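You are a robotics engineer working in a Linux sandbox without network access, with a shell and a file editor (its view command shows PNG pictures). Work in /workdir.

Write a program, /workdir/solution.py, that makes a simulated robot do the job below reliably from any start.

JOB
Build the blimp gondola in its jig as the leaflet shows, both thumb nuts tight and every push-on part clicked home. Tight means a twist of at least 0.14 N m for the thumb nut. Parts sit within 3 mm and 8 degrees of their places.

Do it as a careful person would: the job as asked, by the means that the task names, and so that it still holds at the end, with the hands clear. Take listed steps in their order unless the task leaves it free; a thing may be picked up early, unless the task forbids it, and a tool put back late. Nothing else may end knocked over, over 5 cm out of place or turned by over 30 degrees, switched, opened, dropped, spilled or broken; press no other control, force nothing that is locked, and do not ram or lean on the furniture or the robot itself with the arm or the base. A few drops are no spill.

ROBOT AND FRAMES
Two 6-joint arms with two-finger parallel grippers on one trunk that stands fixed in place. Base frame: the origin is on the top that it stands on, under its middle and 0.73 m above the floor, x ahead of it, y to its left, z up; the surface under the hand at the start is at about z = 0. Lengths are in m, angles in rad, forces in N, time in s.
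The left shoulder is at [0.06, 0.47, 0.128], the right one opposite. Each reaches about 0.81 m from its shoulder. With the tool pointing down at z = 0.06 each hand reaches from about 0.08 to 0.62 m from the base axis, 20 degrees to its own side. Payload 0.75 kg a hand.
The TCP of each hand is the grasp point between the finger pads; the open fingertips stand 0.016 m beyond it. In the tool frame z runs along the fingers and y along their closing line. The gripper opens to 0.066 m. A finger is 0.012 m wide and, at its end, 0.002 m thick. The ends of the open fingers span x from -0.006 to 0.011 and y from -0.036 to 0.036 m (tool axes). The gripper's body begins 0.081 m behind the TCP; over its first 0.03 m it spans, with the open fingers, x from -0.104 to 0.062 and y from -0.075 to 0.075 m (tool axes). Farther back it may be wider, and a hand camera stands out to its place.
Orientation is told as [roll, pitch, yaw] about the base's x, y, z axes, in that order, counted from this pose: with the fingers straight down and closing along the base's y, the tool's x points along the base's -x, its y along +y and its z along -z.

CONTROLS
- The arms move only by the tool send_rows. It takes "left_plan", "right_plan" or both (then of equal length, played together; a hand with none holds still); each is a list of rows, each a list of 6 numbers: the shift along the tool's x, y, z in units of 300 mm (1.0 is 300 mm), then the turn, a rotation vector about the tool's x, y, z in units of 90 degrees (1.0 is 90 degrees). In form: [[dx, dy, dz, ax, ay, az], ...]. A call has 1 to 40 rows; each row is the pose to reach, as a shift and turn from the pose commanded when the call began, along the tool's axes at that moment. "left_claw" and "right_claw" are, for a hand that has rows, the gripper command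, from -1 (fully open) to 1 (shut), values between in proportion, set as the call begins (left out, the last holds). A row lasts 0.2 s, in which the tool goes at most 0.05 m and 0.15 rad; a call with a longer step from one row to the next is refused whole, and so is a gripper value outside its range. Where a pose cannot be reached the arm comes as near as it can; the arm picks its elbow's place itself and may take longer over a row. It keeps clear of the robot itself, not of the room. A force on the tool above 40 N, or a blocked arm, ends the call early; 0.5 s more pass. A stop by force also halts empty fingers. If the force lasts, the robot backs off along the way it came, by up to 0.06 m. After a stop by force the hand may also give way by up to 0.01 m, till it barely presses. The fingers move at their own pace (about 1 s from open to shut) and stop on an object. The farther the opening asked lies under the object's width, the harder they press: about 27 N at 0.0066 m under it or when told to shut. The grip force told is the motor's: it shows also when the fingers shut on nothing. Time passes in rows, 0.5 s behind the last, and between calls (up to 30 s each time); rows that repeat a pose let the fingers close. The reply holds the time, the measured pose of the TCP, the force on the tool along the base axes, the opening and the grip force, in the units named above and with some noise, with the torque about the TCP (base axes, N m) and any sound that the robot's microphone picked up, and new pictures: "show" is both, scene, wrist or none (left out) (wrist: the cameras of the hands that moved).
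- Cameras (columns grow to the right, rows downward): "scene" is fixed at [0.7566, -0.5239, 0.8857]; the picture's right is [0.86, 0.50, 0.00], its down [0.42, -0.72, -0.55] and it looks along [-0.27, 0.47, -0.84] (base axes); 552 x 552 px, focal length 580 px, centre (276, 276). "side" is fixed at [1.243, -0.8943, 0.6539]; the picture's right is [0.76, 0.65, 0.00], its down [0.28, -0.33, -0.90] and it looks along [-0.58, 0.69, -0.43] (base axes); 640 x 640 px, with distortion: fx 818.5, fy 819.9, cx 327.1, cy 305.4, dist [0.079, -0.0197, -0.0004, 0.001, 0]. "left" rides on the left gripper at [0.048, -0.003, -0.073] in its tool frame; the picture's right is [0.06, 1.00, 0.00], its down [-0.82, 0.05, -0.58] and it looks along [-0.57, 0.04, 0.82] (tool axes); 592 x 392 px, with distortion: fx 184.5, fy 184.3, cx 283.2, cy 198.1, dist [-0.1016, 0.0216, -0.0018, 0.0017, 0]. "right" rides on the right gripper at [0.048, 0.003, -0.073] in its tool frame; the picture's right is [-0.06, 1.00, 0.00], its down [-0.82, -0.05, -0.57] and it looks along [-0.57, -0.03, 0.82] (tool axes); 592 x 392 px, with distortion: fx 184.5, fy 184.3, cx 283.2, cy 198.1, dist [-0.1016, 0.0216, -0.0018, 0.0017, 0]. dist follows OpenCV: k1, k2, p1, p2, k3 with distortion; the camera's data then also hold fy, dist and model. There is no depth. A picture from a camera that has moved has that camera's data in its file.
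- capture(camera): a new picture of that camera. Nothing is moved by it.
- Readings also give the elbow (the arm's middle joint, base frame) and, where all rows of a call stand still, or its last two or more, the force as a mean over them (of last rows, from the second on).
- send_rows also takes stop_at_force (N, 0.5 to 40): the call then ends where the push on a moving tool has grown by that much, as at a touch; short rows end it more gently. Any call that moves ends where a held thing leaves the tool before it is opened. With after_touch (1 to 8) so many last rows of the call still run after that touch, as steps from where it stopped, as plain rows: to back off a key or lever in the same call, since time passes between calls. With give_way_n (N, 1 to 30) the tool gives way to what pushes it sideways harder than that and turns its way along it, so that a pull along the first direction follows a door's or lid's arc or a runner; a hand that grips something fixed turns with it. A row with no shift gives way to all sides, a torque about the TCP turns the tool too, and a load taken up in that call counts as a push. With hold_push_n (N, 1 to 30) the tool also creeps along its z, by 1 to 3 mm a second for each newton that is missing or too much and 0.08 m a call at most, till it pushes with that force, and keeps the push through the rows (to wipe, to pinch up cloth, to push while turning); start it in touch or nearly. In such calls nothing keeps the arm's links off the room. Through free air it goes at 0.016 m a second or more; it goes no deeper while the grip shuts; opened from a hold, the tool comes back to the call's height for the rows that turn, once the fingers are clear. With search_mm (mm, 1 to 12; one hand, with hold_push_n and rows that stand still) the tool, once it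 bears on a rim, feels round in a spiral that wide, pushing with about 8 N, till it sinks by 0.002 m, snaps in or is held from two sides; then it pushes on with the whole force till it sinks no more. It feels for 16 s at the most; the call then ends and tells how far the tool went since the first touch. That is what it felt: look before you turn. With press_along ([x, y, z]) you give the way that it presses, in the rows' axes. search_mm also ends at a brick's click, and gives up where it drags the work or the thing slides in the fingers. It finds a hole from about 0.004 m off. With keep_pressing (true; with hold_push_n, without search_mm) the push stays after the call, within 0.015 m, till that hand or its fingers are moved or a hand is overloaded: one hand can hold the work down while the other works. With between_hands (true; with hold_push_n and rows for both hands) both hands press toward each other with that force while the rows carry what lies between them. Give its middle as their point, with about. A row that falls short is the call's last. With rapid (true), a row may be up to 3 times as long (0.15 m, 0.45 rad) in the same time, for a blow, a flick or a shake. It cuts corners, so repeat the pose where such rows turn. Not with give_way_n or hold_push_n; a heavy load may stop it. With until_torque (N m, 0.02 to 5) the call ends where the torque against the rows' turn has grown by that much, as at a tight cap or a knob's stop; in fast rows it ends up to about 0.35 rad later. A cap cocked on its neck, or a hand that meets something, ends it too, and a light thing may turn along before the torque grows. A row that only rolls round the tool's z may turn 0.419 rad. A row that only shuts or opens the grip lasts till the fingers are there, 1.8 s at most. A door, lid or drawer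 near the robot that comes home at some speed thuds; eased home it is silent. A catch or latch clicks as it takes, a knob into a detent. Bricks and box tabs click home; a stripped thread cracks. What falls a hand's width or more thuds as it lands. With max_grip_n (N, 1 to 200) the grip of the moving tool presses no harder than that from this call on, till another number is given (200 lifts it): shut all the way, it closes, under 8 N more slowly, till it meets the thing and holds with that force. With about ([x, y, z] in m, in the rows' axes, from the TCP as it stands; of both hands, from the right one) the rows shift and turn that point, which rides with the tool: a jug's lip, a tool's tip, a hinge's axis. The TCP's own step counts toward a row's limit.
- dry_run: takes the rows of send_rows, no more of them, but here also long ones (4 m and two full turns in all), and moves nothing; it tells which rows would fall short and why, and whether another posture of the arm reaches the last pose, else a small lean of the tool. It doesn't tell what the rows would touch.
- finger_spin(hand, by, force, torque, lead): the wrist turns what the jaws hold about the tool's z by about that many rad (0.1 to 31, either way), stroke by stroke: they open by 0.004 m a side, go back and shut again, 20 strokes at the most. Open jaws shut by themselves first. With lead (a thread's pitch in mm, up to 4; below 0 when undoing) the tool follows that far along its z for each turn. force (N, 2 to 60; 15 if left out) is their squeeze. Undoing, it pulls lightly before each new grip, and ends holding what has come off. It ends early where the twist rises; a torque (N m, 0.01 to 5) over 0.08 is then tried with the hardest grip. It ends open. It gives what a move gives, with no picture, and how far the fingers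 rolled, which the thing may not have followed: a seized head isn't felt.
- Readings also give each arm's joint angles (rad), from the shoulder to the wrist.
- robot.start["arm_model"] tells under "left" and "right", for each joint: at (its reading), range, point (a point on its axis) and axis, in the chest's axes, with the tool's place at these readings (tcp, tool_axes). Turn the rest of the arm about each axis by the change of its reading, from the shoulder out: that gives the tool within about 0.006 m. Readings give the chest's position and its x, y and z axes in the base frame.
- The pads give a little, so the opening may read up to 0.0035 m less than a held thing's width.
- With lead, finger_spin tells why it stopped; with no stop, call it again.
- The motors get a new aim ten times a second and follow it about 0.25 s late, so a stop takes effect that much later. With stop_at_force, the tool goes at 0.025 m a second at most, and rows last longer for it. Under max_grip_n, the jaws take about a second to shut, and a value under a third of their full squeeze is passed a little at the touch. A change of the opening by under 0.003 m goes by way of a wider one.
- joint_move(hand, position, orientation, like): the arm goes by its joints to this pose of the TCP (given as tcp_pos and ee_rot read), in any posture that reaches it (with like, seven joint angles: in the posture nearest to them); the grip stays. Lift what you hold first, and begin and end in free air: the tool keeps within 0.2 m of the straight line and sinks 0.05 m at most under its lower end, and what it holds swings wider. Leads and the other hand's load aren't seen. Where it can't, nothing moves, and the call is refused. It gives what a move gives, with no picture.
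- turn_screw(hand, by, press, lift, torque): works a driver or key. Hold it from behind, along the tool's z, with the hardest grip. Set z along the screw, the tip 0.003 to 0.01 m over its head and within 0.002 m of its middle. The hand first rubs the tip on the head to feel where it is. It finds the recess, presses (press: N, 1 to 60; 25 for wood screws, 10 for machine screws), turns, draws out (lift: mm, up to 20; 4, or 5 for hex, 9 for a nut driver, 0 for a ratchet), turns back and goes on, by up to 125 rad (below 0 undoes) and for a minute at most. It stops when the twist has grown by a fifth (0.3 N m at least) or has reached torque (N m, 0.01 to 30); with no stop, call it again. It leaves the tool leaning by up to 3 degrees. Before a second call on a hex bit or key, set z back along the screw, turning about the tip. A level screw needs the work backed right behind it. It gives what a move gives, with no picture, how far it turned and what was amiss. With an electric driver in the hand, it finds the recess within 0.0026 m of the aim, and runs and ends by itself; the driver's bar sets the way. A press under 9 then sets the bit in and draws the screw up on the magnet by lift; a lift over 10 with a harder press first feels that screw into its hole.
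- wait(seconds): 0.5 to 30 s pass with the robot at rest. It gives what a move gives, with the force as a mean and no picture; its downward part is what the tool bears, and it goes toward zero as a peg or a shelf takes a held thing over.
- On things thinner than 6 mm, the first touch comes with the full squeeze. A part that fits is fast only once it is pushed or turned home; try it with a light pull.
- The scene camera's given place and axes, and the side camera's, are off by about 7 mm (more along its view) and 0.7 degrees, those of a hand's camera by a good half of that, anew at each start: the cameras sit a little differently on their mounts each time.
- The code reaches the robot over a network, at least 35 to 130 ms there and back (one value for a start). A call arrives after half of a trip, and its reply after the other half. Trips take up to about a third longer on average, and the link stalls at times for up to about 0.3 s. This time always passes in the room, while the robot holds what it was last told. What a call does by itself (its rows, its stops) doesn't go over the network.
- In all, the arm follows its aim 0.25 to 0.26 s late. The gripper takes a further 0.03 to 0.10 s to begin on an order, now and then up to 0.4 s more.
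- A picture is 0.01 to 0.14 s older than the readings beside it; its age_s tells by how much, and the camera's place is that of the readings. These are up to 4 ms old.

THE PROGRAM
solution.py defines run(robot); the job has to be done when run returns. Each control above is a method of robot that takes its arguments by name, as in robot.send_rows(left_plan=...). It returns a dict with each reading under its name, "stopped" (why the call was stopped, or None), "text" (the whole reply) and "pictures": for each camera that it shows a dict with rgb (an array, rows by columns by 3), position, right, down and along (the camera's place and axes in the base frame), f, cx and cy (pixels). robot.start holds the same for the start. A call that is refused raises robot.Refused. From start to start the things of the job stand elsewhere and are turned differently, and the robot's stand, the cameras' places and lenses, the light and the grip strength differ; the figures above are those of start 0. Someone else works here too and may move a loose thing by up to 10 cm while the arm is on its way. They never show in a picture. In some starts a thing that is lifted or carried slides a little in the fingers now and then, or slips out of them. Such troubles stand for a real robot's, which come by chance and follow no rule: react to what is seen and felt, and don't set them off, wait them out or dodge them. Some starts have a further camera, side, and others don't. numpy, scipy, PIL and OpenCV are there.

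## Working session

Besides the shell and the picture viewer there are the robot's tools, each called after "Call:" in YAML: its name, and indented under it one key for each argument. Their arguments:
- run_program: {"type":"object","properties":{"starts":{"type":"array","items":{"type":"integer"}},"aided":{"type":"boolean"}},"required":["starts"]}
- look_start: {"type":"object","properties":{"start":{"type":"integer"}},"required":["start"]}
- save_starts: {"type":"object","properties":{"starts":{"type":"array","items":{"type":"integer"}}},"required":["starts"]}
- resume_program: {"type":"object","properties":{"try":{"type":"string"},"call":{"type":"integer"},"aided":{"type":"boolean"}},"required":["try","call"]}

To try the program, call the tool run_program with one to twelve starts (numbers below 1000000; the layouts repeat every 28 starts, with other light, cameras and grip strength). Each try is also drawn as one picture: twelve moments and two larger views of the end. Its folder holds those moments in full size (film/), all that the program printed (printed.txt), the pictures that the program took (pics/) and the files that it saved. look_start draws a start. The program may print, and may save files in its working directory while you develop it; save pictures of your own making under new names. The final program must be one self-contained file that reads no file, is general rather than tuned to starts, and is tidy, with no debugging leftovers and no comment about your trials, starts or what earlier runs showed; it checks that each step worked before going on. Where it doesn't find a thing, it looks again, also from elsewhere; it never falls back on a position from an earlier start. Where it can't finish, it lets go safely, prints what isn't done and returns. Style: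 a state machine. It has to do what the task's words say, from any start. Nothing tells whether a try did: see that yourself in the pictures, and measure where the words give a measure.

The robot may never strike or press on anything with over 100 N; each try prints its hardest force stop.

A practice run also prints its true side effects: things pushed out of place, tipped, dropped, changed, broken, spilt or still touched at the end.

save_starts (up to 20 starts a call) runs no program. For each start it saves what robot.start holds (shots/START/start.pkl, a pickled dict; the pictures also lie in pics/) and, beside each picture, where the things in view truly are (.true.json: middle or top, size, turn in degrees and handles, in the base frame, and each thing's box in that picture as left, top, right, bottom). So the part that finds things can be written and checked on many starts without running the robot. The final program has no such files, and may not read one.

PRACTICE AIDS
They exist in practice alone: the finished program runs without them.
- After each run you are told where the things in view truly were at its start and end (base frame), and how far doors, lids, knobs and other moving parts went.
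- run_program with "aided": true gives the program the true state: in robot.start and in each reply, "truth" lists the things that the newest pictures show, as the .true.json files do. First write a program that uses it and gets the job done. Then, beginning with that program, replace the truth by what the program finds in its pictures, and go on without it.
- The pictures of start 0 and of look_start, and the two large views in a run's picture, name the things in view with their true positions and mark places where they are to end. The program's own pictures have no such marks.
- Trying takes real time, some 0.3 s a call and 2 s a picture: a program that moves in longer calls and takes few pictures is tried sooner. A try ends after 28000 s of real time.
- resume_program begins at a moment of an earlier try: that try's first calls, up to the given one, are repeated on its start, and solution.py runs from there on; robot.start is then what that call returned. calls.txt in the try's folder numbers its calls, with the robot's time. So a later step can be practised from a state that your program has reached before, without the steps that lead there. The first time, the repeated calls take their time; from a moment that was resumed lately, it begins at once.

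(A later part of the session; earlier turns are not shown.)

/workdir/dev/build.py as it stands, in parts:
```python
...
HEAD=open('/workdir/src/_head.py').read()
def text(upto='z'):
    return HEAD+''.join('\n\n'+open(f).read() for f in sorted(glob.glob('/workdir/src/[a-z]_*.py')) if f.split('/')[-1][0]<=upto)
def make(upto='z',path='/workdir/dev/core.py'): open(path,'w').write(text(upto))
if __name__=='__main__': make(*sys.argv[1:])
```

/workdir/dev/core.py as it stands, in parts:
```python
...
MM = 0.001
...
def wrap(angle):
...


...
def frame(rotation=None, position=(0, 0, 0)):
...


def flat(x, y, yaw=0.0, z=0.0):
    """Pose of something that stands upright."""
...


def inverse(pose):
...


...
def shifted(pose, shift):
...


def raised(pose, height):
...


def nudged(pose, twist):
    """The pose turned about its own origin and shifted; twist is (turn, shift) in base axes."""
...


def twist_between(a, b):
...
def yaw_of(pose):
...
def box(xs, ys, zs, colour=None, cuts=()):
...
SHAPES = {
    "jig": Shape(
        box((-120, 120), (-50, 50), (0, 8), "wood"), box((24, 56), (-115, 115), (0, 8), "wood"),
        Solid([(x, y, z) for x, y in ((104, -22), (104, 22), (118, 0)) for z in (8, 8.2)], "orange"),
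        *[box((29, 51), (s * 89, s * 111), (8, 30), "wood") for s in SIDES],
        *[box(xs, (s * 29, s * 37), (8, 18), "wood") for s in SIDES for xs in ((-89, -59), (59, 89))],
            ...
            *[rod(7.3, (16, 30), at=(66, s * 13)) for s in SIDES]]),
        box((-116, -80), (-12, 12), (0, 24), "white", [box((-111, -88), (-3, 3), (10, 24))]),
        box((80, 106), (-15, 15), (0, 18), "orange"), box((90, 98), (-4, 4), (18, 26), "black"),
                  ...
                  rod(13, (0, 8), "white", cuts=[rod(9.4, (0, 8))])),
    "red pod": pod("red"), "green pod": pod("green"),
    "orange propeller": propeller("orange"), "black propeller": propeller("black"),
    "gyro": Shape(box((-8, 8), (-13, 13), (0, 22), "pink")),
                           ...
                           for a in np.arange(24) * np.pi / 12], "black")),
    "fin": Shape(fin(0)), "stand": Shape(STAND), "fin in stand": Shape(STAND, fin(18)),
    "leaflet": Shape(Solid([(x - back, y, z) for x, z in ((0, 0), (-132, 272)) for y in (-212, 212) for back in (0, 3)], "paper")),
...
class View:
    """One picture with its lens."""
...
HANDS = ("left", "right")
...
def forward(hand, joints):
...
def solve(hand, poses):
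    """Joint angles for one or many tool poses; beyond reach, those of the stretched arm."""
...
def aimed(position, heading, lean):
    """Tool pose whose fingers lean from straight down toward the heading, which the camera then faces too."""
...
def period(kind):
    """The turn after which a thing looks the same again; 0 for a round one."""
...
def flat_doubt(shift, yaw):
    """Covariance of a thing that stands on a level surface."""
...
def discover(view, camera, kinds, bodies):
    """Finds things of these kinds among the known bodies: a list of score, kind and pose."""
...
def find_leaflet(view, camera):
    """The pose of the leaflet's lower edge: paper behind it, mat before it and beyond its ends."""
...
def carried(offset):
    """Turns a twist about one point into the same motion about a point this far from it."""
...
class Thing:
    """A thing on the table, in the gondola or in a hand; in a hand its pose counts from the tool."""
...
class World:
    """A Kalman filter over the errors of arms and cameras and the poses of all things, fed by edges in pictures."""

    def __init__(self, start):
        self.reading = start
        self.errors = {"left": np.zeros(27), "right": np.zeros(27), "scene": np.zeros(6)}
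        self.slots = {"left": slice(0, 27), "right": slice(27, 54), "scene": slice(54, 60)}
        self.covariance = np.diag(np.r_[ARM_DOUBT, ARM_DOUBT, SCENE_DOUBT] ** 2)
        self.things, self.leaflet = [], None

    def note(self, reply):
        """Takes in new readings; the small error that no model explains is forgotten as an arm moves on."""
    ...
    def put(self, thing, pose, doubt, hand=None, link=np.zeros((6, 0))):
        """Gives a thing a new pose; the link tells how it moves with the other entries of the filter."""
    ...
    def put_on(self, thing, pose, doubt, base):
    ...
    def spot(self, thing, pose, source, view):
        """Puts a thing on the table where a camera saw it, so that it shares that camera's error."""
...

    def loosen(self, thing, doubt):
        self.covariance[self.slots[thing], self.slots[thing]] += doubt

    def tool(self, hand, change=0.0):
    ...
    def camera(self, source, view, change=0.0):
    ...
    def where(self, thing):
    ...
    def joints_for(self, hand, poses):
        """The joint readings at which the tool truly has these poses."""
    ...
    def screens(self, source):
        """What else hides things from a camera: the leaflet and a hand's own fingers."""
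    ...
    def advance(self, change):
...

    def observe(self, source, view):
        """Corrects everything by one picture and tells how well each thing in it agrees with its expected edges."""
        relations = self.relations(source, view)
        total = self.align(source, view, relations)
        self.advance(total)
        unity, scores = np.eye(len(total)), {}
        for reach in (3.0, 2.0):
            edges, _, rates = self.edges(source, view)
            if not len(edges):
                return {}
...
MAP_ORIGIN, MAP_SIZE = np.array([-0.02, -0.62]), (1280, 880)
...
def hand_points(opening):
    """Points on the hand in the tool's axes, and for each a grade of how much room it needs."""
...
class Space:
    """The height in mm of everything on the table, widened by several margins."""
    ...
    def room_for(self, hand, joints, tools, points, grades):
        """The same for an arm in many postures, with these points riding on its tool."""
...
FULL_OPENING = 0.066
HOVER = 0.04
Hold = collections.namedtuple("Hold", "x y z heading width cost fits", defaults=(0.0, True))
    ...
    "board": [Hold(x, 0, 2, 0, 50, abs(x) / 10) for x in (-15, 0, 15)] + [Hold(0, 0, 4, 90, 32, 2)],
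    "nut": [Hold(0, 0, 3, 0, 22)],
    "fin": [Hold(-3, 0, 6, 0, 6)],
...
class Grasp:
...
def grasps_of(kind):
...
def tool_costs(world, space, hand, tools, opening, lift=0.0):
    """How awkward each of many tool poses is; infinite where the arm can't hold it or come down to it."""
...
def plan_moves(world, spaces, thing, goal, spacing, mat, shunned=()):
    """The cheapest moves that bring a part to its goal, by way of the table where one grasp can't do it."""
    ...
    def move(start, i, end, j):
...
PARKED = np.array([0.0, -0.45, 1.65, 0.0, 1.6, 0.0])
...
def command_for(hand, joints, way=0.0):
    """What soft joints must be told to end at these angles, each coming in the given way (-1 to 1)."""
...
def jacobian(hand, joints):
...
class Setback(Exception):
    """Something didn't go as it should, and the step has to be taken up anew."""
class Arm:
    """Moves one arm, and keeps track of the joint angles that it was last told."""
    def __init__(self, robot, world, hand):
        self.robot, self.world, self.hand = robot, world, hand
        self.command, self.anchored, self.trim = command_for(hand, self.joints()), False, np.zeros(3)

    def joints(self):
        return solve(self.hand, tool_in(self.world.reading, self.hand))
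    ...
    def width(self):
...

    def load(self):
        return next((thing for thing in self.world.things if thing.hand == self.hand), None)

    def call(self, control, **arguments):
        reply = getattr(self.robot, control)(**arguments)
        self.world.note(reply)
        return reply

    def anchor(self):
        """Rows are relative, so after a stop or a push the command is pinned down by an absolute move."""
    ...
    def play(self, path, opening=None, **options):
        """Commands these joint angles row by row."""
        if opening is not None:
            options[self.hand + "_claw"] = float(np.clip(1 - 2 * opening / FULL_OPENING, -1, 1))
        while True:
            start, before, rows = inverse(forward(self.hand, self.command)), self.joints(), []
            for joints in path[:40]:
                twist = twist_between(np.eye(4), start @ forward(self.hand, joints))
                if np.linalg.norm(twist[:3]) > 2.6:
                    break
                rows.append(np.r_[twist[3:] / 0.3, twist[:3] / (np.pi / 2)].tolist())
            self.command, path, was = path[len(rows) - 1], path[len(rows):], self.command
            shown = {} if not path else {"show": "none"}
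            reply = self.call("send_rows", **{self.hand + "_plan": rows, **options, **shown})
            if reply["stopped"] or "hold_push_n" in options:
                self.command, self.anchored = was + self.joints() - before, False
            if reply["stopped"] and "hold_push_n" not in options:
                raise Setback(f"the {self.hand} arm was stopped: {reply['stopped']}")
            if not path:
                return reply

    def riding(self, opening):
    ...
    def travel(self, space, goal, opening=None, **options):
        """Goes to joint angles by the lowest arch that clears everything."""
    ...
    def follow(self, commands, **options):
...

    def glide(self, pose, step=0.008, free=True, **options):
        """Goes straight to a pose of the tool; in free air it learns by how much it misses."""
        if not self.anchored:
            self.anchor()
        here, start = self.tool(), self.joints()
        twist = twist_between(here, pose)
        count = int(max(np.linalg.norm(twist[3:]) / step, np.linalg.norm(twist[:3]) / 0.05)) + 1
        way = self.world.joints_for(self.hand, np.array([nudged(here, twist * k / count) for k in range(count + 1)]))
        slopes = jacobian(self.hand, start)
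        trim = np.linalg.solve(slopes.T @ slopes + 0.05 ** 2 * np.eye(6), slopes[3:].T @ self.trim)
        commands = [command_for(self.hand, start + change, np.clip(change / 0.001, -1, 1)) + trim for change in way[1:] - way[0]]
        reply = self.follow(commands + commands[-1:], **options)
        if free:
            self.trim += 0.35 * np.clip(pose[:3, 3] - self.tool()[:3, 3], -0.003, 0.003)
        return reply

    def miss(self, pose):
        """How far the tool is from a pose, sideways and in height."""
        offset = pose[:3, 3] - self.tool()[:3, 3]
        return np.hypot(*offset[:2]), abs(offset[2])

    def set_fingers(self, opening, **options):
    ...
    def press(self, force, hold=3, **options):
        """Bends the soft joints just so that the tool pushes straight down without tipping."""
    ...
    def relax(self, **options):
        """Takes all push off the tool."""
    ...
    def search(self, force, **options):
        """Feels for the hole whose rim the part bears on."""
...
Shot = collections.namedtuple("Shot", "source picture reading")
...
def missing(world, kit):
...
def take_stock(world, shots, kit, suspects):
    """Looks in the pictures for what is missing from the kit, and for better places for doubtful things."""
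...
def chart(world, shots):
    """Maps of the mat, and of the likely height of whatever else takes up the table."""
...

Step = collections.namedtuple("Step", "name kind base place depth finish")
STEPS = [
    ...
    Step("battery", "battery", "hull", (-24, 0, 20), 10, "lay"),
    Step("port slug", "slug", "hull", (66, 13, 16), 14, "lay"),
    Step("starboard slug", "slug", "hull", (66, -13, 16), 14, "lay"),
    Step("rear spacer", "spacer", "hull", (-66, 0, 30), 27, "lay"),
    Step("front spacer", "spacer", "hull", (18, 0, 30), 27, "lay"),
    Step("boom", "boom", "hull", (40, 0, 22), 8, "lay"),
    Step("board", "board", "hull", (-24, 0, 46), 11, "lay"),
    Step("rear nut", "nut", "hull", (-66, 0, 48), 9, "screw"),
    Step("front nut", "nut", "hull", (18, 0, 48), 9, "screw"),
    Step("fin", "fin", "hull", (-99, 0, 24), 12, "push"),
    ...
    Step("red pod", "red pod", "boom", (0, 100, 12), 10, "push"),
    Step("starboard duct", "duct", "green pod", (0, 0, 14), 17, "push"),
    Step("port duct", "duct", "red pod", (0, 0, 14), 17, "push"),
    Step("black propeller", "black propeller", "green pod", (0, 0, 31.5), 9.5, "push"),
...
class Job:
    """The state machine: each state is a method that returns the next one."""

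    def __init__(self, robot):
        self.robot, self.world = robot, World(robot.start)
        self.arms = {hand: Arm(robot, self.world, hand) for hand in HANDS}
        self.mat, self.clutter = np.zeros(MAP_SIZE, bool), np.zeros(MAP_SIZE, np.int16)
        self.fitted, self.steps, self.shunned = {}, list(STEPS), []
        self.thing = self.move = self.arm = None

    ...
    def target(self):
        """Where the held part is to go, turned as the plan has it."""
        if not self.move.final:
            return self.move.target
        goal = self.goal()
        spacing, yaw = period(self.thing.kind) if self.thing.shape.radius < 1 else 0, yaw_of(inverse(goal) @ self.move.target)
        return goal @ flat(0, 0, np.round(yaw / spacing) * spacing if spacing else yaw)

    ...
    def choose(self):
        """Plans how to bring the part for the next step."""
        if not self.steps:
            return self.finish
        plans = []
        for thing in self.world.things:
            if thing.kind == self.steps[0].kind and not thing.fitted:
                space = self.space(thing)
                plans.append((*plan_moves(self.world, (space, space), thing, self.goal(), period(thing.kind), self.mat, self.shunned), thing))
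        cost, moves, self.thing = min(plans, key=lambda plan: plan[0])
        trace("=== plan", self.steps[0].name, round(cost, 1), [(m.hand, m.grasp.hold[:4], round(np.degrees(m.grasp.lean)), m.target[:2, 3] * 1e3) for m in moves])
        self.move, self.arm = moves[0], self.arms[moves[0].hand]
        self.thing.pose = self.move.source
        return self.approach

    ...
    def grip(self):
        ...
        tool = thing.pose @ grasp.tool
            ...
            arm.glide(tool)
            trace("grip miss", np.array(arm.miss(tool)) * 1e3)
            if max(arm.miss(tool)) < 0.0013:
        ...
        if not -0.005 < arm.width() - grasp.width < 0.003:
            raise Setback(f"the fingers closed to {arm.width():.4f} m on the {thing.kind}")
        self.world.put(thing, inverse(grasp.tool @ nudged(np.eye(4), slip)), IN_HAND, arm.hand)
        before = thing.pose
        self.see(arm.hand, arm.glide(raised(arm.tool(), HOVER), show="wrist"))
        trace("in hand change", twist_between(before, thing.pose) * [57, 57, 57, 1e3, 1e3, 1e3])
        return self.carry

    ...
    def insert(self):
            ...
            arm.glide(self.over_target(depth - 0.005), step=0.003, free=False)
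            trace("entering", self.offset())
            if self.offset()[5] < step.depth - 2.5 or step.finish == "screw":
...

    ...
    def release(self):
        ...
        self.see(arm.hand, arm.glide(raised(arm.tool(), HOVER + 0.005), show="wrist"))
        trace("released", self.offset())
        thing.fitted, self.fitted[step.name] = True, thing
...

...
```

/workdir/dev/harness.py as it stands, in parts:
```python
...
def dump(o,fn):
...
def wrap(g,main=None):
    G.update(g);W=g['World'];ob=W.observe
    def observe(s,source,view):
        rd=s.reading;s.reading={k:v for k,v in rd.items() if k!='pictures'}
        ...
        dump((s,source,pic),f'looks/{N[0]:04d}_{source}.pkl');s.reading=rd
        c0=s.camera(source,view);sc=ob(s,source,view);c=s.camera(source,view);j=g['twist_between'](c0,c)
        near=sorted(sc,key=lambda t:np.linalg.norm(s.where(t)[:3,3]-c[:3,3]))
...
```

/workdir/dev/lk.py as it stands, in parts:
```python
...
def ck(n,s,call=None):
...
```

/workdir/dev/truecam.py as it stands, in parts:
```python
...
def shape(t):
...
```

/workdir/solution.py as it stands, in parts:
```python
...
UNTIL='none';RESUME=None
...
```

View /workdir/dev/v/a.png

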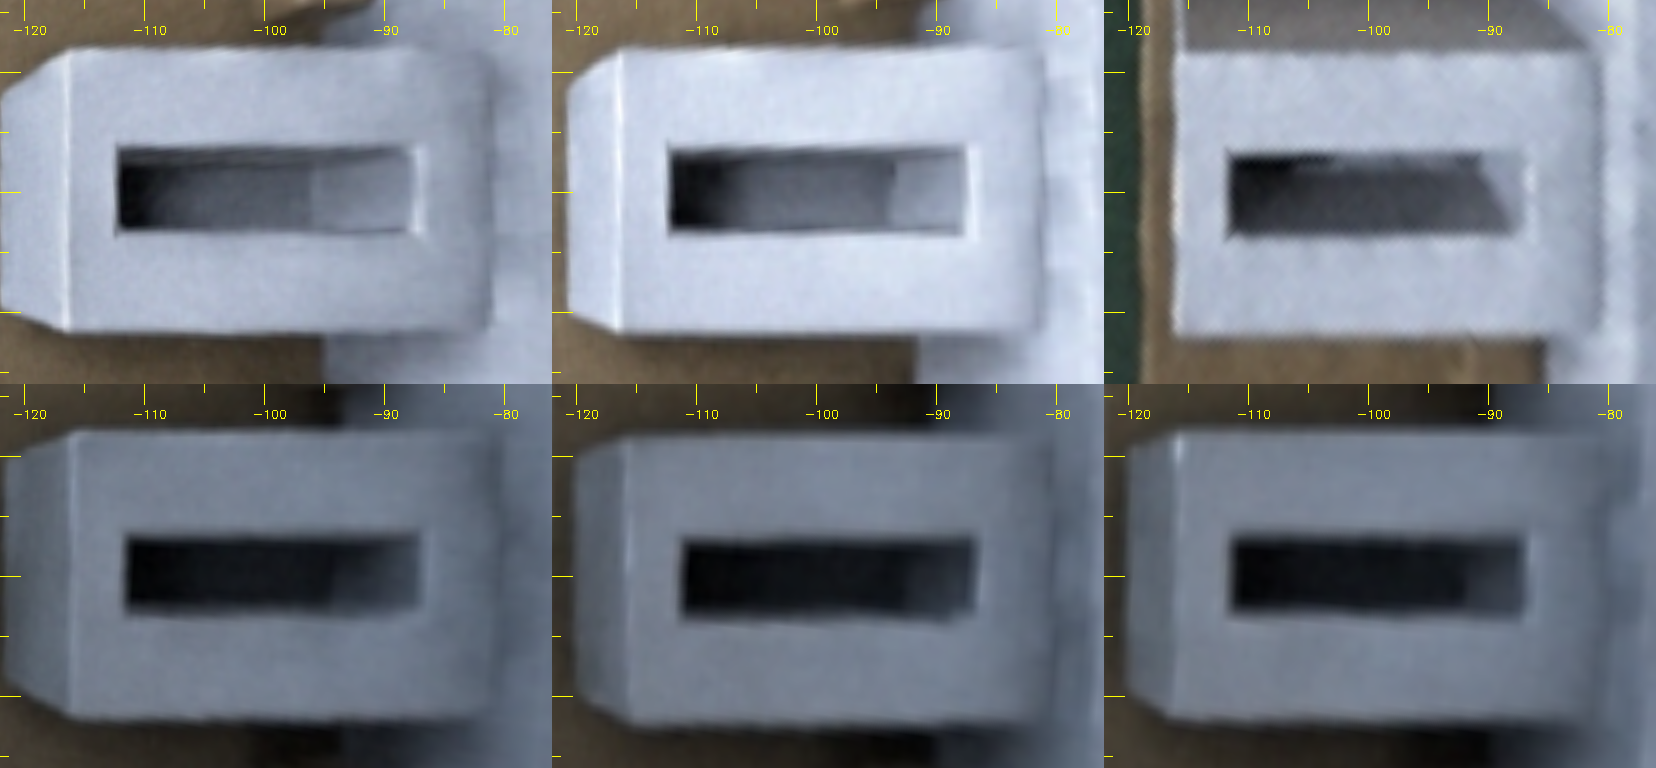

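```bash
cd /workdir
python3 - <<'E'
import re
def sub(fn,a,b,n=1):
    s=open(fn).read();assert s.count(a)>=1,(fn,a);open(fn,'w').write(s.replace(a,b) if n==0 else s.replace(a,b,n))
sub('src/c_shapes.py','box((-111, -88), (-3, 3), (10, 24))','box((-111.8, -87), (-3.5, 3.5), (10, 24))')
f='src/g_world.py'
sub(f,'''    def loosen(self, thing, doubt):
        self.covariance[self.slots[thing], self.slots[thing]] += doubt
''','''    def loosen(self, things, doubt):
        """Allows for these things having moved as one, about the origin of the first."""
        link = np.zeros((len(self.covariance), 6))
        for thing in things:
            link[self.slots[thing]] = carried(thing.pose[:3, 3] - things[0].pose[:3, 3])
        self.covariance += link @ doubt @ link.T

    def belief(self):
        return copy.deepcopy(self.errors), self.covariance.copy(), [thing.pose for thing in self.things]

    def believe(self, belief):
        self.errors, self.covariance = copy.deepcopy(belief[0]), belief[1].copy()
        for thing, pose in zip(self.things, belief[2]):
            thing.pose = pose
''')
sub(f,'''    def observe(self, source, view):
        """Corrects''','''    def observe(self, source, view, suspects=()):
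        """Takes in a picture; where a group of suspects fits it badly, tries whether it has moved further than expected."""
        def merit(scores, things):
            return np.mean([scores[thing] for thing in things if thing in scores] or [0.0])

        before = self.belief()
        scores = self.correct(source, view)
        for things, doubt in suspects:
            if merit(scores, things) < 0.33 and any(thing in scores for thing in things):
                plain = self.belief()
                self.believe(before)
                self.loosen(things, doubt)
                loose, other = self.belief(), self.correct(source, view)
                if merit(other, things) > 1.2 * merit(scores, things) + 0.08:
                    trace("moved more", things[0].kind, merit(scores, things), merit(other, things))
                    before, scores = loose, other
                else:
                    self.believe(plain)
        return scores

    def correct(self, source, view):
        """Corrects''')
f='src/j_arm.py'
sub(f,'''        self.command, self.anchored, self.trim = command_for(hand, self.joints()), False, np.zeros(3)
''','''        self.command, self.anchored, self.trim = command_for(hand, self.joints()), False, np.zeros(3)
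        self.heard = ""
''')
sub(f,'''        self.world.note(reply)
        return reply
''','''        self.world.note(reply)
        self.heard += "".join(line for line in reply["text"].splitlines() if line.startswith("heard"))
        return reply
''')
sub(f,'''            if reply["stopped"] and "hold_push_n" not in options:
                raise Setback(f"the {self.hand} arm was stopped: {reply['stopped']}")
            if not path:
                return reply
''','''            if reply["stopped"] and "hold_push_n" not in options and "until_torque" not in options:
                raise Setback(f"the {self.hand} arm was stopped: {reply['stopped']}")
            if reply["stopped"] or not path:
                return reply
''')
s=open(f).read();a=s.index('    def glide(');b=s.index('    def miss(')
s=s[:a]+'''    def sweep(self, poses, **options):
        """Leads the tool through these poses, one for each row."""
        if not self.anchored:
            self.anchor()
        start, way = self.joints(), self.world.joints_for(self.hand, np.array([self.tool()] + poses))
        recent = way[1:] - way[np.maximum(np.arange(len(poses)) - 3, 0)]
        slopes = jacobian(self.hand, start)
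        trim = np.linalg.solve(slopes.T @ slopes + 0.05 ** 2 * np.eye(6), slopes[3:].T @ self.trim)
        commands = [command_for(self.hand, start + joints - way[0], np.clip(change / 0.001, -1, 1)) + trim
                    for joints, change in zip(way[1:], recent)]
        return self.follow(commands + commands[-1:], **options)

    def glide(self, pose, step=0.008, free=True, **options):
        """Goes straight to a pose of the tool; in free air it learns by how much it misses."""
        if not self.anchored:
            self.anchor()
        here = self.tool()
        twist = twist_between(here, pose)
        count = int(max(np.linalg.norm(twist[3:]) / step, np.linalg.norm(twist[:3]) / 0.05)) + 1
        reply = self.sweep([nudged(here, twist * (k + 1) / count) for k in range(count)], **options)
        if free:
            self.trim += 0.35 * np.clip(pose[:3, 3] - self.tool()[:3, 3], -0.003, 0.003)
        return reply

'''+s[b:]
open(f,'w').write(s)
f='src/i_planning.py'
sub(f,'"nut": [Hold(0, 0, 3, 0, 22)],','"nut": [Hold(0, 0, 3, 0, 22), Hold(0, 0, 5, 0, 22, 0.2)],')
s=open(f).read()
s+='''

def plan_strokes(world, space, nut):
    """The hand, the grasp and the turns about the stud with which a nut is best screwed down."""
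    yaws, plans = np.radians(np.arange(360, -360, -6)), []
    turned = nut @ np.array([flat(0, 0, yaw) for yaw in yaws])
    for hand, grasp in itertools.product(HANDS, grasps_of("nut")):
        costs = tool_costs(world, space, hand, turned @ grasp.tool, grasp.opening)
        for count in (28, 22, 16, 11, 7):
            worst = np.lib.stride_tricks.sliding_window_view(costs, count).max(1)
            plans.append((worst.min() + grasp.cost + 45 / count, hand, grasp, yaws[worst.argmin():][:count]))
    return min(plans, key=lambda plan: plan[0])
'''
open(f,'w').write(s)
E
cat > src/m_job.py <<'E'
LOOKOUTS = [(0.44, 0.22, 0.18, -0.9, 0.0), (0.50, 0.16, 0.14, -0.1, 0.3), (0.44, 0.12, 0.15, -1.7, 0.0),
            (0.38, 0.34, 0.15, -1.3, -0.25), (0.36, 0.40, 0.16, 0.0, -0.15), (0.54, 0.38, 0.14, 0.6, 0.15)]
KIT = ["jig", "hull", "battery", "slug", "slug", "spacer", "spacer", "boom", "board", "nut", "nut", "fin in stand", "camera",
       "gyro", "radio", "green pod", "red pod", "duct", "duct", "black propeller", "orange propeller"]

# A part's place on its base and the depth to which it goes in or on, in mm.
Step = collections.namedtuple("Step", "name kind base place depth finish")
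STEPS = [
    Step("hull", "hull", "jig", (0, 0, 8), 10, "lay"),
    Step("battery", "battery", "hull", (-24, 0, 20), 10, "lay"),
    Step("port slug", "slug", "hull", (66, 13, 16), 14, "lay"),
    Step("starboard slug", "slug", "hull", (66, -13, 16), 14, "lay"),
    Step("rear spacer", "spacer", "hull", (-66, 0, 30), 27, "lay"),
    Step("front spacer", "spacer", "hull", (18, 0, 30), 27, "lay"),
    Step("boom", "boom", "hull", (40, 0, 22), 8, "push"),
    Step("board", "board", "hull", (-24, 0, 46), 11, "lay"),
    Step("rear nut", "nut", "hull", (-66, 0, 48), 9, "screw"),
    Step("front nut", "nut", "hull", (18, 0, 48), 9, "screw"),
    Step("fin", "fin", "hull", (-99.4, 0, 24), 12, "push"),
    Step("camera", "camera", "hull", (94, 0, 18), 8, "push"),
    Step("gyro", "gyro", "board", (-14, 0, 2), 8, "push"),
    Step("radio", "radio", "board", (14, 0, 2), 8, "push"),
    Step("green pod", "green pod", "boom", (0, -100, 12), 10, "push"),
    Step("red pod", "red pod", "boom", (0, 100, 12), 10, "push"),
    Step("starboard duct", "duct", "green pod", (0, 0, 14), 17, "lay"),
    Step("port duct", "duct", "red pod", (0, 0, 14), 17, "lay"),
    Step("black propeller", "black propeller", "green pod", (0, 0, 31.5), 9.5, "push"),
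    Step("orange propeller", "orange propeller", "red pod", (0, 0, 31.5), 9.5, "push"),
]
PUSHES = {"lay": (5, 8), "push": (7, 11, 15, 19, 23, 27, 31)}
ASIDES = np.array([(0, 0), (0, 0), (0.8, 0), (-0.4, 0.7), (-0.4, -0.7)])
TIGHT_TORQUE = 0.22
IN_HAND = np.diag([0.012, 0.025, 0.012, 0.001, 0.0003, 0.001]) ** 2
SLID = np.diag([0.02, 0.08, 0.02, 0.003, 0.0003, 0.003]) ** 2
IN_JIG = np.diag([0.001, 0.001, 0.005, 0.0005, 0.0005, 0.0001]) ** 2
JOGGED = np.diag([0.02, 0.02, 0.015, 0.002, 0.002, 0.002]) ** 2


class Job:
    """The state machine: each state is a method that returns the next one."""

    def __init__(self, robot):
        self.robot, self.world = robot, World(robot.start)
        self.arms = {hand: Arm(robot, self.world, hand) for hand in HANDS}
        self.mat, self.clutter = np.zeros(MAP_SIZE, bool), np.zeros(MAP_SIZE, np.int16)
        self.kit, self.fitted, self.steps, self.shunned = list(KIT), {}, list(STEPS), []
        self.thing = self.move = self.arm = None
        self.attempts = 0

    def space(self, without=None):
        bodies = [(thing.shape, thing.pose) for thing in self.world.things if thing.hand is None and thing is not without]
        return Space(bodies, self.world.leaflet, self.clutter, max([0] + [self.world.where(thing)[1, 3] for thing in self.world.things]))

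    def gondola(self):
        return [thing for name, thing in self.fitted.items() if name != "jig"]

    def look(self, reply):
        """Takes in the working hand's picture and tells how well it shows the part."""
        thing, hand = self.thing, self.arm.hand
        suspects = [([thing], SLID if thing.hand else flat_doubt(0.004, 0.15 * (period(thing.kind) > 0))), (self.gondola(), JOGGED)]
        return self.world.observe(hand, View(reply["pictures"][hand]), suspects).get(thing, 0.0)

    def feel_free(self):
        """After a touch, the part may sit otherwise in the fingers and the gondola otherwise in the jig."""
        self.world.loosen([self.thing], IN_HAND)
        self.world.loosen(self.gondola(), IN_JIG)

    def park(self, arm):
        if np.abs(arm.joints() - PARKED).max() > 0.1:
            arm.travel(self.space(), PARKED)

    def take_turn(self, hand):
        self.arm = self.arms[hand]
        for other in self.arms.values():
            if other is not self.arm:
                self.park(other)

    def goal(self):
        step = self.steps[0]
        return self.fitted[step.base].pose @ frame(None, np.array(step.place) * MM)

    def target(self):
        """Where the held part is to go, turned as the plan has it."""
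        if not self.move.final:
            return self.move.target
        goal, spacing = self.goal(), period(self.thing.kind)
        yaw = yaw_of(inverse(goal) @ self.move.target)
        return goal @ flat(0, 0, np.round(yaw / spacing) * spacing if spacing else yaw)

    def over_target(self, height, aside=(0, 0)):
        """The tool's pose when the part is so many mm above and beside its target."""
        return shifted(self.target(), np.r_[aside, height] * MM) @ inverse(self.thing.pose)

    def offset(self):
        """How far the part is from its target, in mm along the base axes."""
        return (self.world.where(self.thing) - self.target())[:3, 3] / MM

    def survey(self):
        world = self.world
        view = View(self.robot.start["pictures"]["scene"])
        world.leaflet = find_leaflet(view, view.told)[1]
        for arm in self.arms.values():
            self.park(arm)
        reply = self.robot.capture(camera="scene")
        shots, view = [Shot("scene", reply["pictures"]["scene"], world.reading)], View(reply["pictures"]["scene"])
        for _, kind, pose in discover(view, view.told, KIT, world.screens("scene")):
            world.spot(Thing(kind), pose, "scene", view)
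        world.observe("scene", view)
        space = self.space()
        for hand, side in zip(HANDS, (1, -1)):
            arm = self.arms[hand]
            for x, y, z, heading, lean in LOOKOUTS:
                goal = solve(hand, aimed((x, side * y, z), side * heading, lean))
                if space.room_for(hand, goal[None], forward(hand, goal)[None], *hand_points(FULL_OPENING))[0] == 3:
                    reply = arm.travel(space, goal, show="wrist")
                    world.observe(hand, View(reply["pictures"][hand]))
                    shots.append(Shot(hand, reply["pictures"][hand], reply))
            self.park(arm)
        world.leaflet = find_leaflet(view, world.camera("scene", view))[1]
        take_stock(world, shots, KIT, list(world.things))
        self.mat, self.clutter = chart(world, shots)
        trace("missing", missing(world, KIT))
        for thing in list(world.things):
            if thing.kind == "fin in stand":
                thing.kind, thing.shape = "stand", SHAPES["stand"]
                world.put_on(Thing("fin"), raised(thing.pose, 0.018), flat_doubt(0.001, 0.02), thing)
            if thing.kind == "jig":
                self.fitted["jig"] = thing
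        return self.choose

    def choose(self):
        """Plans how to bring the part for the next step."""
        if not self.steps:
            return self.finish
        plans = []
        for thing in self.world.things:
            if thing.kind == self.steps[0].kind and not thing.fitted:
                space = self.space(thing)
                plans.append((*plan_moves(self.world, (space, space), thing, self.goal(), period(thing.kind), self.mat, self.shunned), thing))
        cost, moves, self.thing = min(plans, key=lambda plan: plan[0])
        trace("=== plan", self.steps[0].name, round(cost, 1), [(m.hand, m.grasp.hold[:4], round(np.degrees(m.grasp.lean)), m.target[:2, 3] * 1e3) for m in moves])
        self.move, self.attempts = moves[0], 0
        self.thing.pose = self.move.source
        return self.approach

    def approach(self):
        """Brings the open hand over the part and makes sure that it is there."""
        thing, grasp = self.thing, self.move.grasp
        self.take_turn(self.move.hand)
        self.world.loosen([thing], flat_doubt(0.001, 0.02 * (period(thing.kind) > 0)))
        hover = self.world.joints_for(self.arm.hand, raised(thing.pose @ grasp.tool, HOVER))
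        seen = self.look(self.arm.travel(self.space(), hover, grasp.opening, show="wrist"))
        if seen > 0.1:
            close = min(thing.shape.high[2] - grasp.hold.z * MM + 0.003, 0.025)
            seen = self.look(self.arm.glide(raised(thing.pose @ grasp.tool, close), show="wrist"))
        if seen <= 0.1:
            raise Setback(f"the {thing.kind} isn't where it was")
        return self.grip

    def grip(self):
        """Takes hold of the part and lifts it."""
        arm, thing, grasp = self.arm, self.thing, self.move.grasp
        tool = thing.pose @ grasp.tool
        arm.glide(raised(tool, 0.003))
        for _ in range(3):
            if arm.miss(tool)[1] > 0.008:
                raise Setback(f"the fingers didn't come down beside the {thing.kind}")
            arm.glide(tool)
            trace("grip miss", np.array(arm.miss(tool)) * 1e3)
            if max(arm.miss(tool)) < 0.0013:
                break
        slip = twist_between(np.eye(4), inverse(tool) @ arm.tool()) * [0, 1, 0, 1, 0, 1]
        arm.set_fingers(0.0)
        if not arm.holds(grasp.width):
            raise Setback(f"the fingers closed to {arm.width():.4f} m on the {thing.kind}")
        self.world.put(thing, inverse(grasp.tool @ nudged(np.eye(4), slip)), IN_HAND, arm.hand)
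        before = thing.pose
        self.look(arm.glide(raised(arm.tool(), HOVER), show="wrist"))
        trace("in hand change", twist_between(before, thing.pose) * [57, 57, 57, 1e3, 1e3, 1e3])
        return self.carry

    def carry(self):
        """Brings the part over its target."""
        depth = self.steps[0].depth if self.move.final else 0
        hover = self.world.joints_for(self.arm.hand, self.over_target(depth + 22))
        reply = self.arm.travel(self.space(), hover, show="wrist")
        if not self.arm.holds(self.move.grasp.width):
            raise Setback(f"the {self.thing.kind} has left the fingers")
        self.world.loosen([self.thing], IN_HAND / 4)
        self.look(reply)
        trace("hover", self.offset())
        return self.insert if self.move.final else self.set_down

    def set_down(self):
        """Puts the part on the mat for a new grasp."""
        arm, thing = self.arm, self.thing
        arm.glide(self.over_target(4))
        arm.glide(self.over_target(-2), free=False)
        arm.relax()
        trace("on mat", self.offset())
        pose = self.world.where(thing)
        arm.set_fingers(self.move.grasp.opening)
        self.world.put(thing, flat(*pose[:2, 3], yaw_of(pose)), flat_doubt(0.002, 0.03 * (period(thing.kind) > 0)))
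        self.look(arm.glide(raised(arm.tool(), HOVER + 0.005), show="wrist"))
        return self.choose

    def insert(self):
        """Lines the part up over its place and gets it started there."""
        arm, step = self.arm, self.steps[0]
        if self.attempts == len(ASIDES):
            raise Setback(f"the {step.name} didn't go in")
        aside, self.attempts, arm.heard = ASIDES[self.attempts], self.attempts + 1, ""
        self.look(arm.glide(self.over_target(step.depth + 6), show="wrist"))
        trace("near", self.offset())
        for _ in range(3):
            arm.glide(self.over_target(step.depth + 2.5, aside))
            trace("nearer", self.offset())
            if np.linalg.norm(self.offset()[:2] - aside) < 0.8:
                break
        arm.glide(self.over_target(step.depth - 4.5, aside), step=0.003, free=False)
        trace("entering", self.offset())
        for coax in (arm.press, arm.search):
            if self.offset()[2] > step.depth - 2.5:
                coax(6)
                trace(coax.__name__, self.offset())
                if not arm.anchored:
                    self.feel_free()
                    self.look(arm.relax(show="wrist"))
                    trace("seen", self.offset())
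        if self.offset()[2] > step.depth - 2.5:
            return self.insert
        return self.release if step.finish == "screw" else self.seat

    def seat(self):
        """Pushes the part home, and no harder than it takes."""
        arm, step = self.arm, self.steps[0]
        arm.glide(self.over_target(-1), step=0.004, free=False)
        trace("down", self.offset())
        for force in PUSHES[step.finish]:
            if "snap" not in arm.heard and (step.finish == "push" or force == 5 or self.offset()[2] > 1.5):
                arm.press(force)
                trace("pressed", force, self.offset())
        self.feel_free()
        self.look(arm.relax(show="wrist"))
        trace("seen", self.offset())
        home = "snap" in arm.heard if step.finish == "push" else self.offset()[2] < 2.5
        return self.release if home else self.insert

    def release(self):
        """Lets go of the part in the gondola and makes sure that it stays there."""
        arm, step, thing = self.arm, self.steps[0], self.thing
        pose = raised(self.target(), self.offset()[2] * MM * (step.finish == "screw"))
        arm.relax()
        arm.set_fingers(self.move.grasp.opening)
        doubt = np.diag([0.004, 0.004, 0.01 * (period(thing.kind) > 0), 0.0005, 0.0005, 0.0007]) ** 2
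        self.world.put_on(thing, pose, doubt, self.fitted[step.base])
        seen = self.look(arm.glide(raised(arm.tool(), HOVER + 0.005), show="wrist"))
        trace("released", self.offset(), seen)
        thing.fitted, self.fitted[step.name] = True, thing
        return self.screw if step.finish == "screw" else self.next_step

    def screw(self):
        """Runs the nut down stroke by stroke, turning the hand about the stud, till it is tight."""
        nut = self.thing
        cost, hand, grasp, yaws = plan_strokes(self.world, self.space(nut), self.goal())
        trace("=== strokes", round(cost, 1), hand, grasp.hold.z, round(np.degrees(grasp.lean)), np.degrees(yaws[[0, -1]]))
        self.take_turn(hand)
        arm = self.arm

        def height():
            return (nut.pose - self.goal())[2, 3]

        def stroke(lower):
            return [raised(self.goal(), height() - lower) @ flat(0, 0, yaw) @ grasp.tool for yaw in yaws]

        arm.travel(self.space(), self.world.joints_for(hand, raised(stroke(0)[0], 0.025)), grasp.opening)
        for count in range(40):
            self.world.loosen([nut], np.diag([0, 0, 0, 0, 0, 0.001]) ** 2)
            self.world.loosen(self.gondola(), IN_JIG)
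            self.look(arm.glide(stroke(0)[0], show="wrist"))
            trace("stroke", count, "height", round(height() * 1e3, 2), "miss", np.array(arm.miss(stroke(0)[0])) * 1e3)
            before = arm.set_fingers(0.0)
            reply = arm.sweep(stroke(0.001), until_torque=TIGHT_TORQUE)
            turned = wrap(yaw_of(stroke(0)[0]) - yaw_of(arm.tool()))
            trace("turned", round(np.degrees(turned)), "torque", before[hand + "_torque"], reply[hand + "_torque"])
            done = int(np.clip(round(turned / (yaws[0] - yaws[1])), 0, len(yaws) - 1))
            if reply["stopped"]:
                arm.anchor()
            arm.set_fingers(grasp.opening)
            if reply["stopped"] and height() < 0.0012 and turned < 0.5:
                break
            arm.sweep(stroke(0)[done::-1])
        self.look(arm.glide(raised(arm.tool(), HOVER), show="wrist"))
        trace("screwed", height() * 1e3)
        return self.next_step

    def next_step(self):
        self.steps.pop(0)
        self.shunned = []
        return self.choose

    def finish(self):
        for arm in self.arms.values():
            self.park(arm)


def run(robot):
    job = Job(robot)
    state = job.survey
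    while state is not None:
        state = state()
E
python3 - <<'E'
def sub(fn,a,b):
    s=open(fn).read();assert s.count(a)>=1,(fn,a);open(fn,'w').write(s.replace(a,b,1))
sub('/workdir/src/j_arm.py','''    def load(self):''','''    def holds(self, width):
        return -0.005 < self.width() - width < 0.003 and self.world.reading[self.hand + "_grasp_force"] > 5

    def load(self):''')
sub('/workdir/dev/harness.py','def observe(s,source,view):','def observe(s,source,view,suspects=()):')
sub('/workdir/dev/harness.py','sc=ob(s,source,view);','sc=ob(s,source,view,suspects);')
sub('/workdir/dev/build.py',"""def text(upto='z'):
    return HEAD+''.join('\\n\\n'+open(f).read() for f in sorted(glob.glob('/workdir/src/[a-z]_*.py')) if f.split('/')[-1][0]<=upto)
def make(upto='z',path='/workdir/dev/core.py'): open(path,'w').write(text(upto))
if __name__=='__main__': make(*sys.argv[1:])""","""def raw(): return HEAD+''.join('\\n\\n'+open(f).read() for f in sorted(glob.glob('/workdir/src/[a-z]_*.py')))
def text(): return raw()+'\\n\\ndef trace(*words): pass\\n'
def final(): return ''.join(l for l in raw().splitlines(True) if not l.strip().startswith('trace(') and not l.rstrip().endswith('# dev'))
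def make(): open('/workdir/dev/core.py','w').write(text())
if __name__=='__main__':
    make()
    if sys.argv[1:]==['final']: open('/workdir/solution.py','w').write(final())""")
sub('/workdir/src/m_job.py','        before = thing.pose\n','        before = thing.pose  # dev\n')
E
cat > dev/mk.py <<'E'
# mk.py [start:try:call[:until]]... [until=NAME] [extra.py]
import sys,build
build.make();a=sys.argv[1:]
ex=open(a.pop()).read() if a and a[-1].endswith('.py') else ''
until=next((x[6:] for x in a if x.startswith('until=')),None)
res={int(p[0]):(int(p[1]),int(p[2]),p[3] if len(p)>3 else until) for p in (x.split(':') for x in a if ':' in x)}
open('/workdir/solution.py','w').write(build.text()+"\n\nimport sys;sys.path.insert(0,'/workdir/dev')\nimport harness\nfrom harness import note\n"+f"UNTIL={until!r};RESUME={res!r}\n"+open('/workdir/dev/tail.py').read()+ex+"\nrun=harness.wrap(globals(),main)\n")
E
cat > dev/tail.py <<'E'
import os,re
trace=note
START=int(re.search(r'start(\d+)',os.getcwd()).group(1))
def main(robot):
    until=UNTIL
    if robot.start['time_s']>0:
        n,call,until=RESUME[START]
        job,name=harness.load('/workdir/runs/%03d_start%d/ck/%04d.pkl'%(n,START,call),robot);harness.N[0]=call
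        fresh=Job(robot)
        for k,v in vars(fresh).items(): vars(job).setdefault(k,v)
        for h in HANDS:
            for k,v in vars(fresh.arms[h]).items(): vars(job.arms[h]).setdefault(k,v)
        state=getattr(job,name);job.world.note(robot.start)
        job.steps=STEPS[len(STEPS)-len(job.steps):]
    else: job=Job(robot);state=job.survey
    if 'SETUP' in globals(): state=SETUP(job) or state
    while state is not None:
        harness.dump((job,state.__name__),'ck/%04d.pkl'%harness.N[0]) if not os.path.exists('ck/%04d.pkl'%harness.N[0]) else None
        if state.__name__=='choose' and job.steps and job.steps[0].name==until: break
        note('>',state.__name__);state=job.advance(state) if hasattr(job,'advance') else state()
E
cd dev; export OMP_NUM_THREADS=1 OPENBLAS_NUM_THREADS=1; python3 mk.py "9:19:39:port slug" "0:19:88:starboard slug" "21:19:199:fin"; cat > t.py <<'E'
from lk import *
import time
core.trace=print
for s,c in((21,199),(21,227),(0,232),(0,257),(9,274),(9,302)):
    J=ck(19,s,c);t=time.time();r=plan_strokes(J.world,J.space(),J.goal());print(s,c,J.steps[0].name,round(r[0],1),r[1],r[2].hold.z,round(np.degrees(r[2].lean)),np.degrees(r[3][[0,-1]]),round(time.time()-t,1))
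W,src,v,_=look(19,21,396,False);h=[t for t in W.things if t.hand][0];t=time.time();print(W.observe(src,v,[([h],SLID)])[h],h.pose[:3,3]*1e3,time.time()-t)
E
python3 t.py
```

```text
21 199 rear nut 2.4 left 5 0 [  30. -132.] 0.3
21 227 front nut 3.0 left 5 22 [  36. -126.] 0.2
0 232 rear nut 2.4 left 5 0 [  30. -132.] 0.2
0 257 front nut 3.5 left 5 22 [  18. -108.] 0.1
9 274 rear nut 2.4 left 5 0 [  36. -126.] 0.2
9 302 front nut 3.0 left 5 8 [  24. -102.] 0.2
moved more duct 0.010630050591807548 0.39764723546748226
0.39764723546748226 [11.04 -0.12 29.99] 0.3192005157470703
```

Call:
resume_program:
  try: "019_start9"
  call: 39

```text
start 9: the program ran to its end; ended at 233 s after 42 calls; force stops 0; side effects: none; picture: runs/020_start9/film.png
truly, at the start (base frame, m): gondola hull middle [0.604, -0.066, 0.029], turned -84.0 degrees; flight battery middle [0.427, -0.253, 0.01], turned -2.0 degrees; propeller duct middle [0.317, 0.516, 0.014], turned -157.0 degrees; ballast slug middle [0.652, -0.228, 0.015], turned 12.0 degrees; board spacer middle [0.66, -0.178, 0.008], turned 41.0 degrees; propeller duct middle [0.567, 0.319, 0.014], turned 114.0 degrees; ballast slug middle [0.472, -0.207, 0.015], turned 122.0 degrees; board spacer middle [0.652, -0.135, 0.008], turned -158.0 degrees; control board middle [0.57, -0.308, 0.005], turned -45.0 degrees; motor boom middle [0.637, 0.108, 0.011], turned 94.0 degrees; motor pod middle [0.61, 0.454, 0.021], turned 105.0 degrees; blimp propeller middle [0.436, 0.46, 0.011], turned 103.0 degrees; thumb nut middle [0.404, -0.11, 0.006], turned 142.0 degrees; motor pod middle [0.484, 0.411, 0.021], turned -5.0 degrees; blimp propeller middle [0.383, 0.352, 0.011], turned -135.0 degrees; thumb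 nut middle [0.394, -0.167, 0.006], turned 94.0 degrees
truly, at the end (base frame, m): gondola hull middle [0.481, 0.109, 0.037], turned 90.0 degrees; flight battery middle [0.462, 0.109, 0.038], turned 90.0 degrees; propeller duct middle [0.317, 0.516, 0.014], turned -157.0 degrees; ballast slug middle [0.652, -0.228, 0.015], turned 12.0 degrees; board spacer middle [0.66, -0.178, 0.008], turned 41.0 degrees; propeller duct middle [0.567, 0.319, 0.014], turned 114.0 degrees; ballast slug middle [0.472, -0.207, 0.015], turned 122.0 degrees; board spacer middle [0.652, -0.135, 0.008], turned -158.0 degrees; control board middle [0.57, -0.308, 0.005], turned -45.0 degrees; motor boom middle [0.637, 0.108, 0.011], turned 94.0 degrees; motor pod middle [0.61, 0.454, 0.021], turned 105.0 degrees; blimp propeller middle [0.436, 0.46, 0.011], turned 103.0 degrees; thumb nut middle [0.404, -0.11, 0.006], turned 142.0 degrees; motor pod middle [0.484, 0.411, 0.021], turned -5.0 degrees; blimp propeller middle [0.383, 0.352, 0.011], turned -135.0 degrees; thumb nut middle [0.394, -0.167, 0.006], turned 94.0 degrees
calls 81 t 233.5 cpu 13 MB 178
```

Call:
resume_program:
  try: "019_start0"
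  call: 88

```text
start 0: the program ran to its end; ended at 294 s after 15 calls; force stops 0; side effects: none; picture: runs/021_start0/film.png
truly, at the start (base frame, m): gondola hull middle [0.5, -0.131, 0.029], turned 79.0 degrees; flight battery middle [0.576, -0.243, 0.01], turned 118.0 degrees; propeller duct middle [0.662, 0.48, 0.014], turned 102.0 degrees; ballast slug middle [0.58, -0.344, 0.015], turned 77.0 degrees; board spacer middle [0.493, -0.236, 0.008], turned 88.0 degrees; propeller duct middle [0.552, 0.341, 0.014], turned 147.0 degrees; ballast slug middle [0.596, -0.029, 0.015], turned -167.0 degrees; board spacer middle [0.4, -0.204, 0.008], turned -93.0 degrees; control board middle [0.343, -0.328, 0.005], turned -90.0 degrees; motor boom middle [0.699, 0.084, 0.011], turned 92.0 degrees; motor pod middle [0.614, 0.135, 0.021], turned 35.0 degrees; blimp propeller middle [0.671, 0.256, 0.011], turned -35.0 degrees; thumb nut middle [0.446, -0.047, 0.006], turned -37.0 degrees; motor pod middle [0.343, 0.137, 0.021], turned -122.0 degrees; blimp propeller middle [0.446, 0.176, 0.011], turned 20.0 degrees; thumb nut middle [0.433, -0.251, 0.006], turned -56.0 degrees
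truly, at the end (base frame, m): gondola hull middle [0.479, 0.06, 0.037], turned 90.0 degrees; flight battery middle [0.46, 0.061, 0.038], turned -90.0 degrees; propeller duct middle [0.662, 0.48, 0.014], turned 102.0 degrees; ballast slug middle [0.58, -0.344, 0.015], turned 77.0 degrees; board spacer middle [0.493, -0.236, 0.008], turned 88.0 degrees; propeller duct middle [0.552, 0.341, 0.014], turned 147.0 degrees; ballast slug middle [0.55, 0.073, 0.039], turned -135.0 degrees; board spacer middle [0.4, -0.204, 0.008], turned -93.0 degrees; control board middle [0.343, -0.328, 0.005], turned -90.0 degrees; motor boom middle [0.699, 0.084, 0.011], turned 92.0 degrees; motor pod middle [0.614, 0.135, 0.021], turned 35.0 degrees; blimp propeller middle [0.671, 0.256, 0.011], turned -35.0 degrees; thumb nut middle [0.446, -0.047, 0.006], turned -37.0 degrees; motor pod middle [0.343, 0.137, 0.021], turned -122.0 degrees; blimp propeller middle [0.446, 0.176, 0.011], turned 20.0 degrees; thumb nut middle [0.433, -0.251, 0.006], turned -56.0 degrees
calls 103 t 293.6 cpu 3 MB 142
```

Call:
resume_program:
  try: "019_start21"
  call: 199

```text
start 21: the program ran to its end; ended at 1715 s after 433 calls; force stops 0; side effects: none; picture: runs/022_start21/film.png
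truly, at the start (base frame, m): gondola hull middle [0.406, -0.112, 0.029], turned -97.0 degrees; flight battery middle [0.47, -0.206, 0.01], turned 58.0 degrees; propeller duct middle [0.517, 0.354, 0.014], turned 97.0 degrees; ballast slug middle [0.629, -0.244, 0.015], turned 54.0 degrees; board spacer middle [0.561, -0.21, 0.008], turned 153.0 degrees; propeller duct middle [0.409, 0.392, 0.014], turned 4.0 degrees; ballast slug middle [0.458, -0.352, 0.015], turned 51.0 degrees; board spacer middle [0.35, -0.38, 0.008], turned 20.0 degrees; control board middle [0.267, -0.248, 0.005], turned -20.0 degrees; motor boom middle [0.634, 0.048, 0.011], turned 83.0 degrees; motor pod middle [0.358, 0.158, 0.021], turned 113.0 degrees; blimp propeller middle [0.259, 0.379, 0.011], turned -161.0 degrees; thumb nut middle [0.357, -0.302, 0.006], turned 99.0 degrees; motor pod middle [0.541, 0.422, 0.021], turned 110.0 degrees; blimp propeller middle [0.555, 0.131, 0.011], turned -75.0 degrees; thumb nut middle [0.504, -0.349, 0.006], turned -38.0 degrees
truly, at the end (base frame, m): gondola hull middle [0.43, 0.06, 0.037], turned 90.0 degrees; flight battery middle [0.412, 0.06, 0.038], turned -90.0 degrees; propeller duct middle [0.517, 0.354, 0.014], turned 97.0 degrees; ballast slug middle [0.502, 0.073, 0.039], turned 100.0 degrees; board spacer middle [0.369, 0.06, 0.046], turned 168.0 degrees; propeller duct middle [0.409, 0.392, 0.014], turned 4.0 degrees; ballast slug middle [0.501, 0.046, 0.039], turned -146.0 degrees; board spacer middle [0.453, 0.06, 0.046], turned 157.0 degrees; control board middle [0.412, 0.06, 0.059], turned 90.0 degrees; motor boom middle [0.475, 0.059, 0.042], turned 90.0 degrees; motor pod middle [0.358, 0.158, 0.021], turned 113.0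 degrees; blimp propeller middle [0.259, 0.379, 0.011], turned -161.0 degrees; thumb nut middle [0.453, 0.06, 0.062], turned 175.0 degrees; motor pod middle [0.541, 0.422, 0.021], turned 110.0 degrees; blimp propeller middle [0.555, 0.131, 0.011], turned -75.0 degrees; thumb nut middle [0.369, 0.06, 0.062], turned -36.0 degrees
calls 632 t 1714.9 cpu 25 MB 147
```

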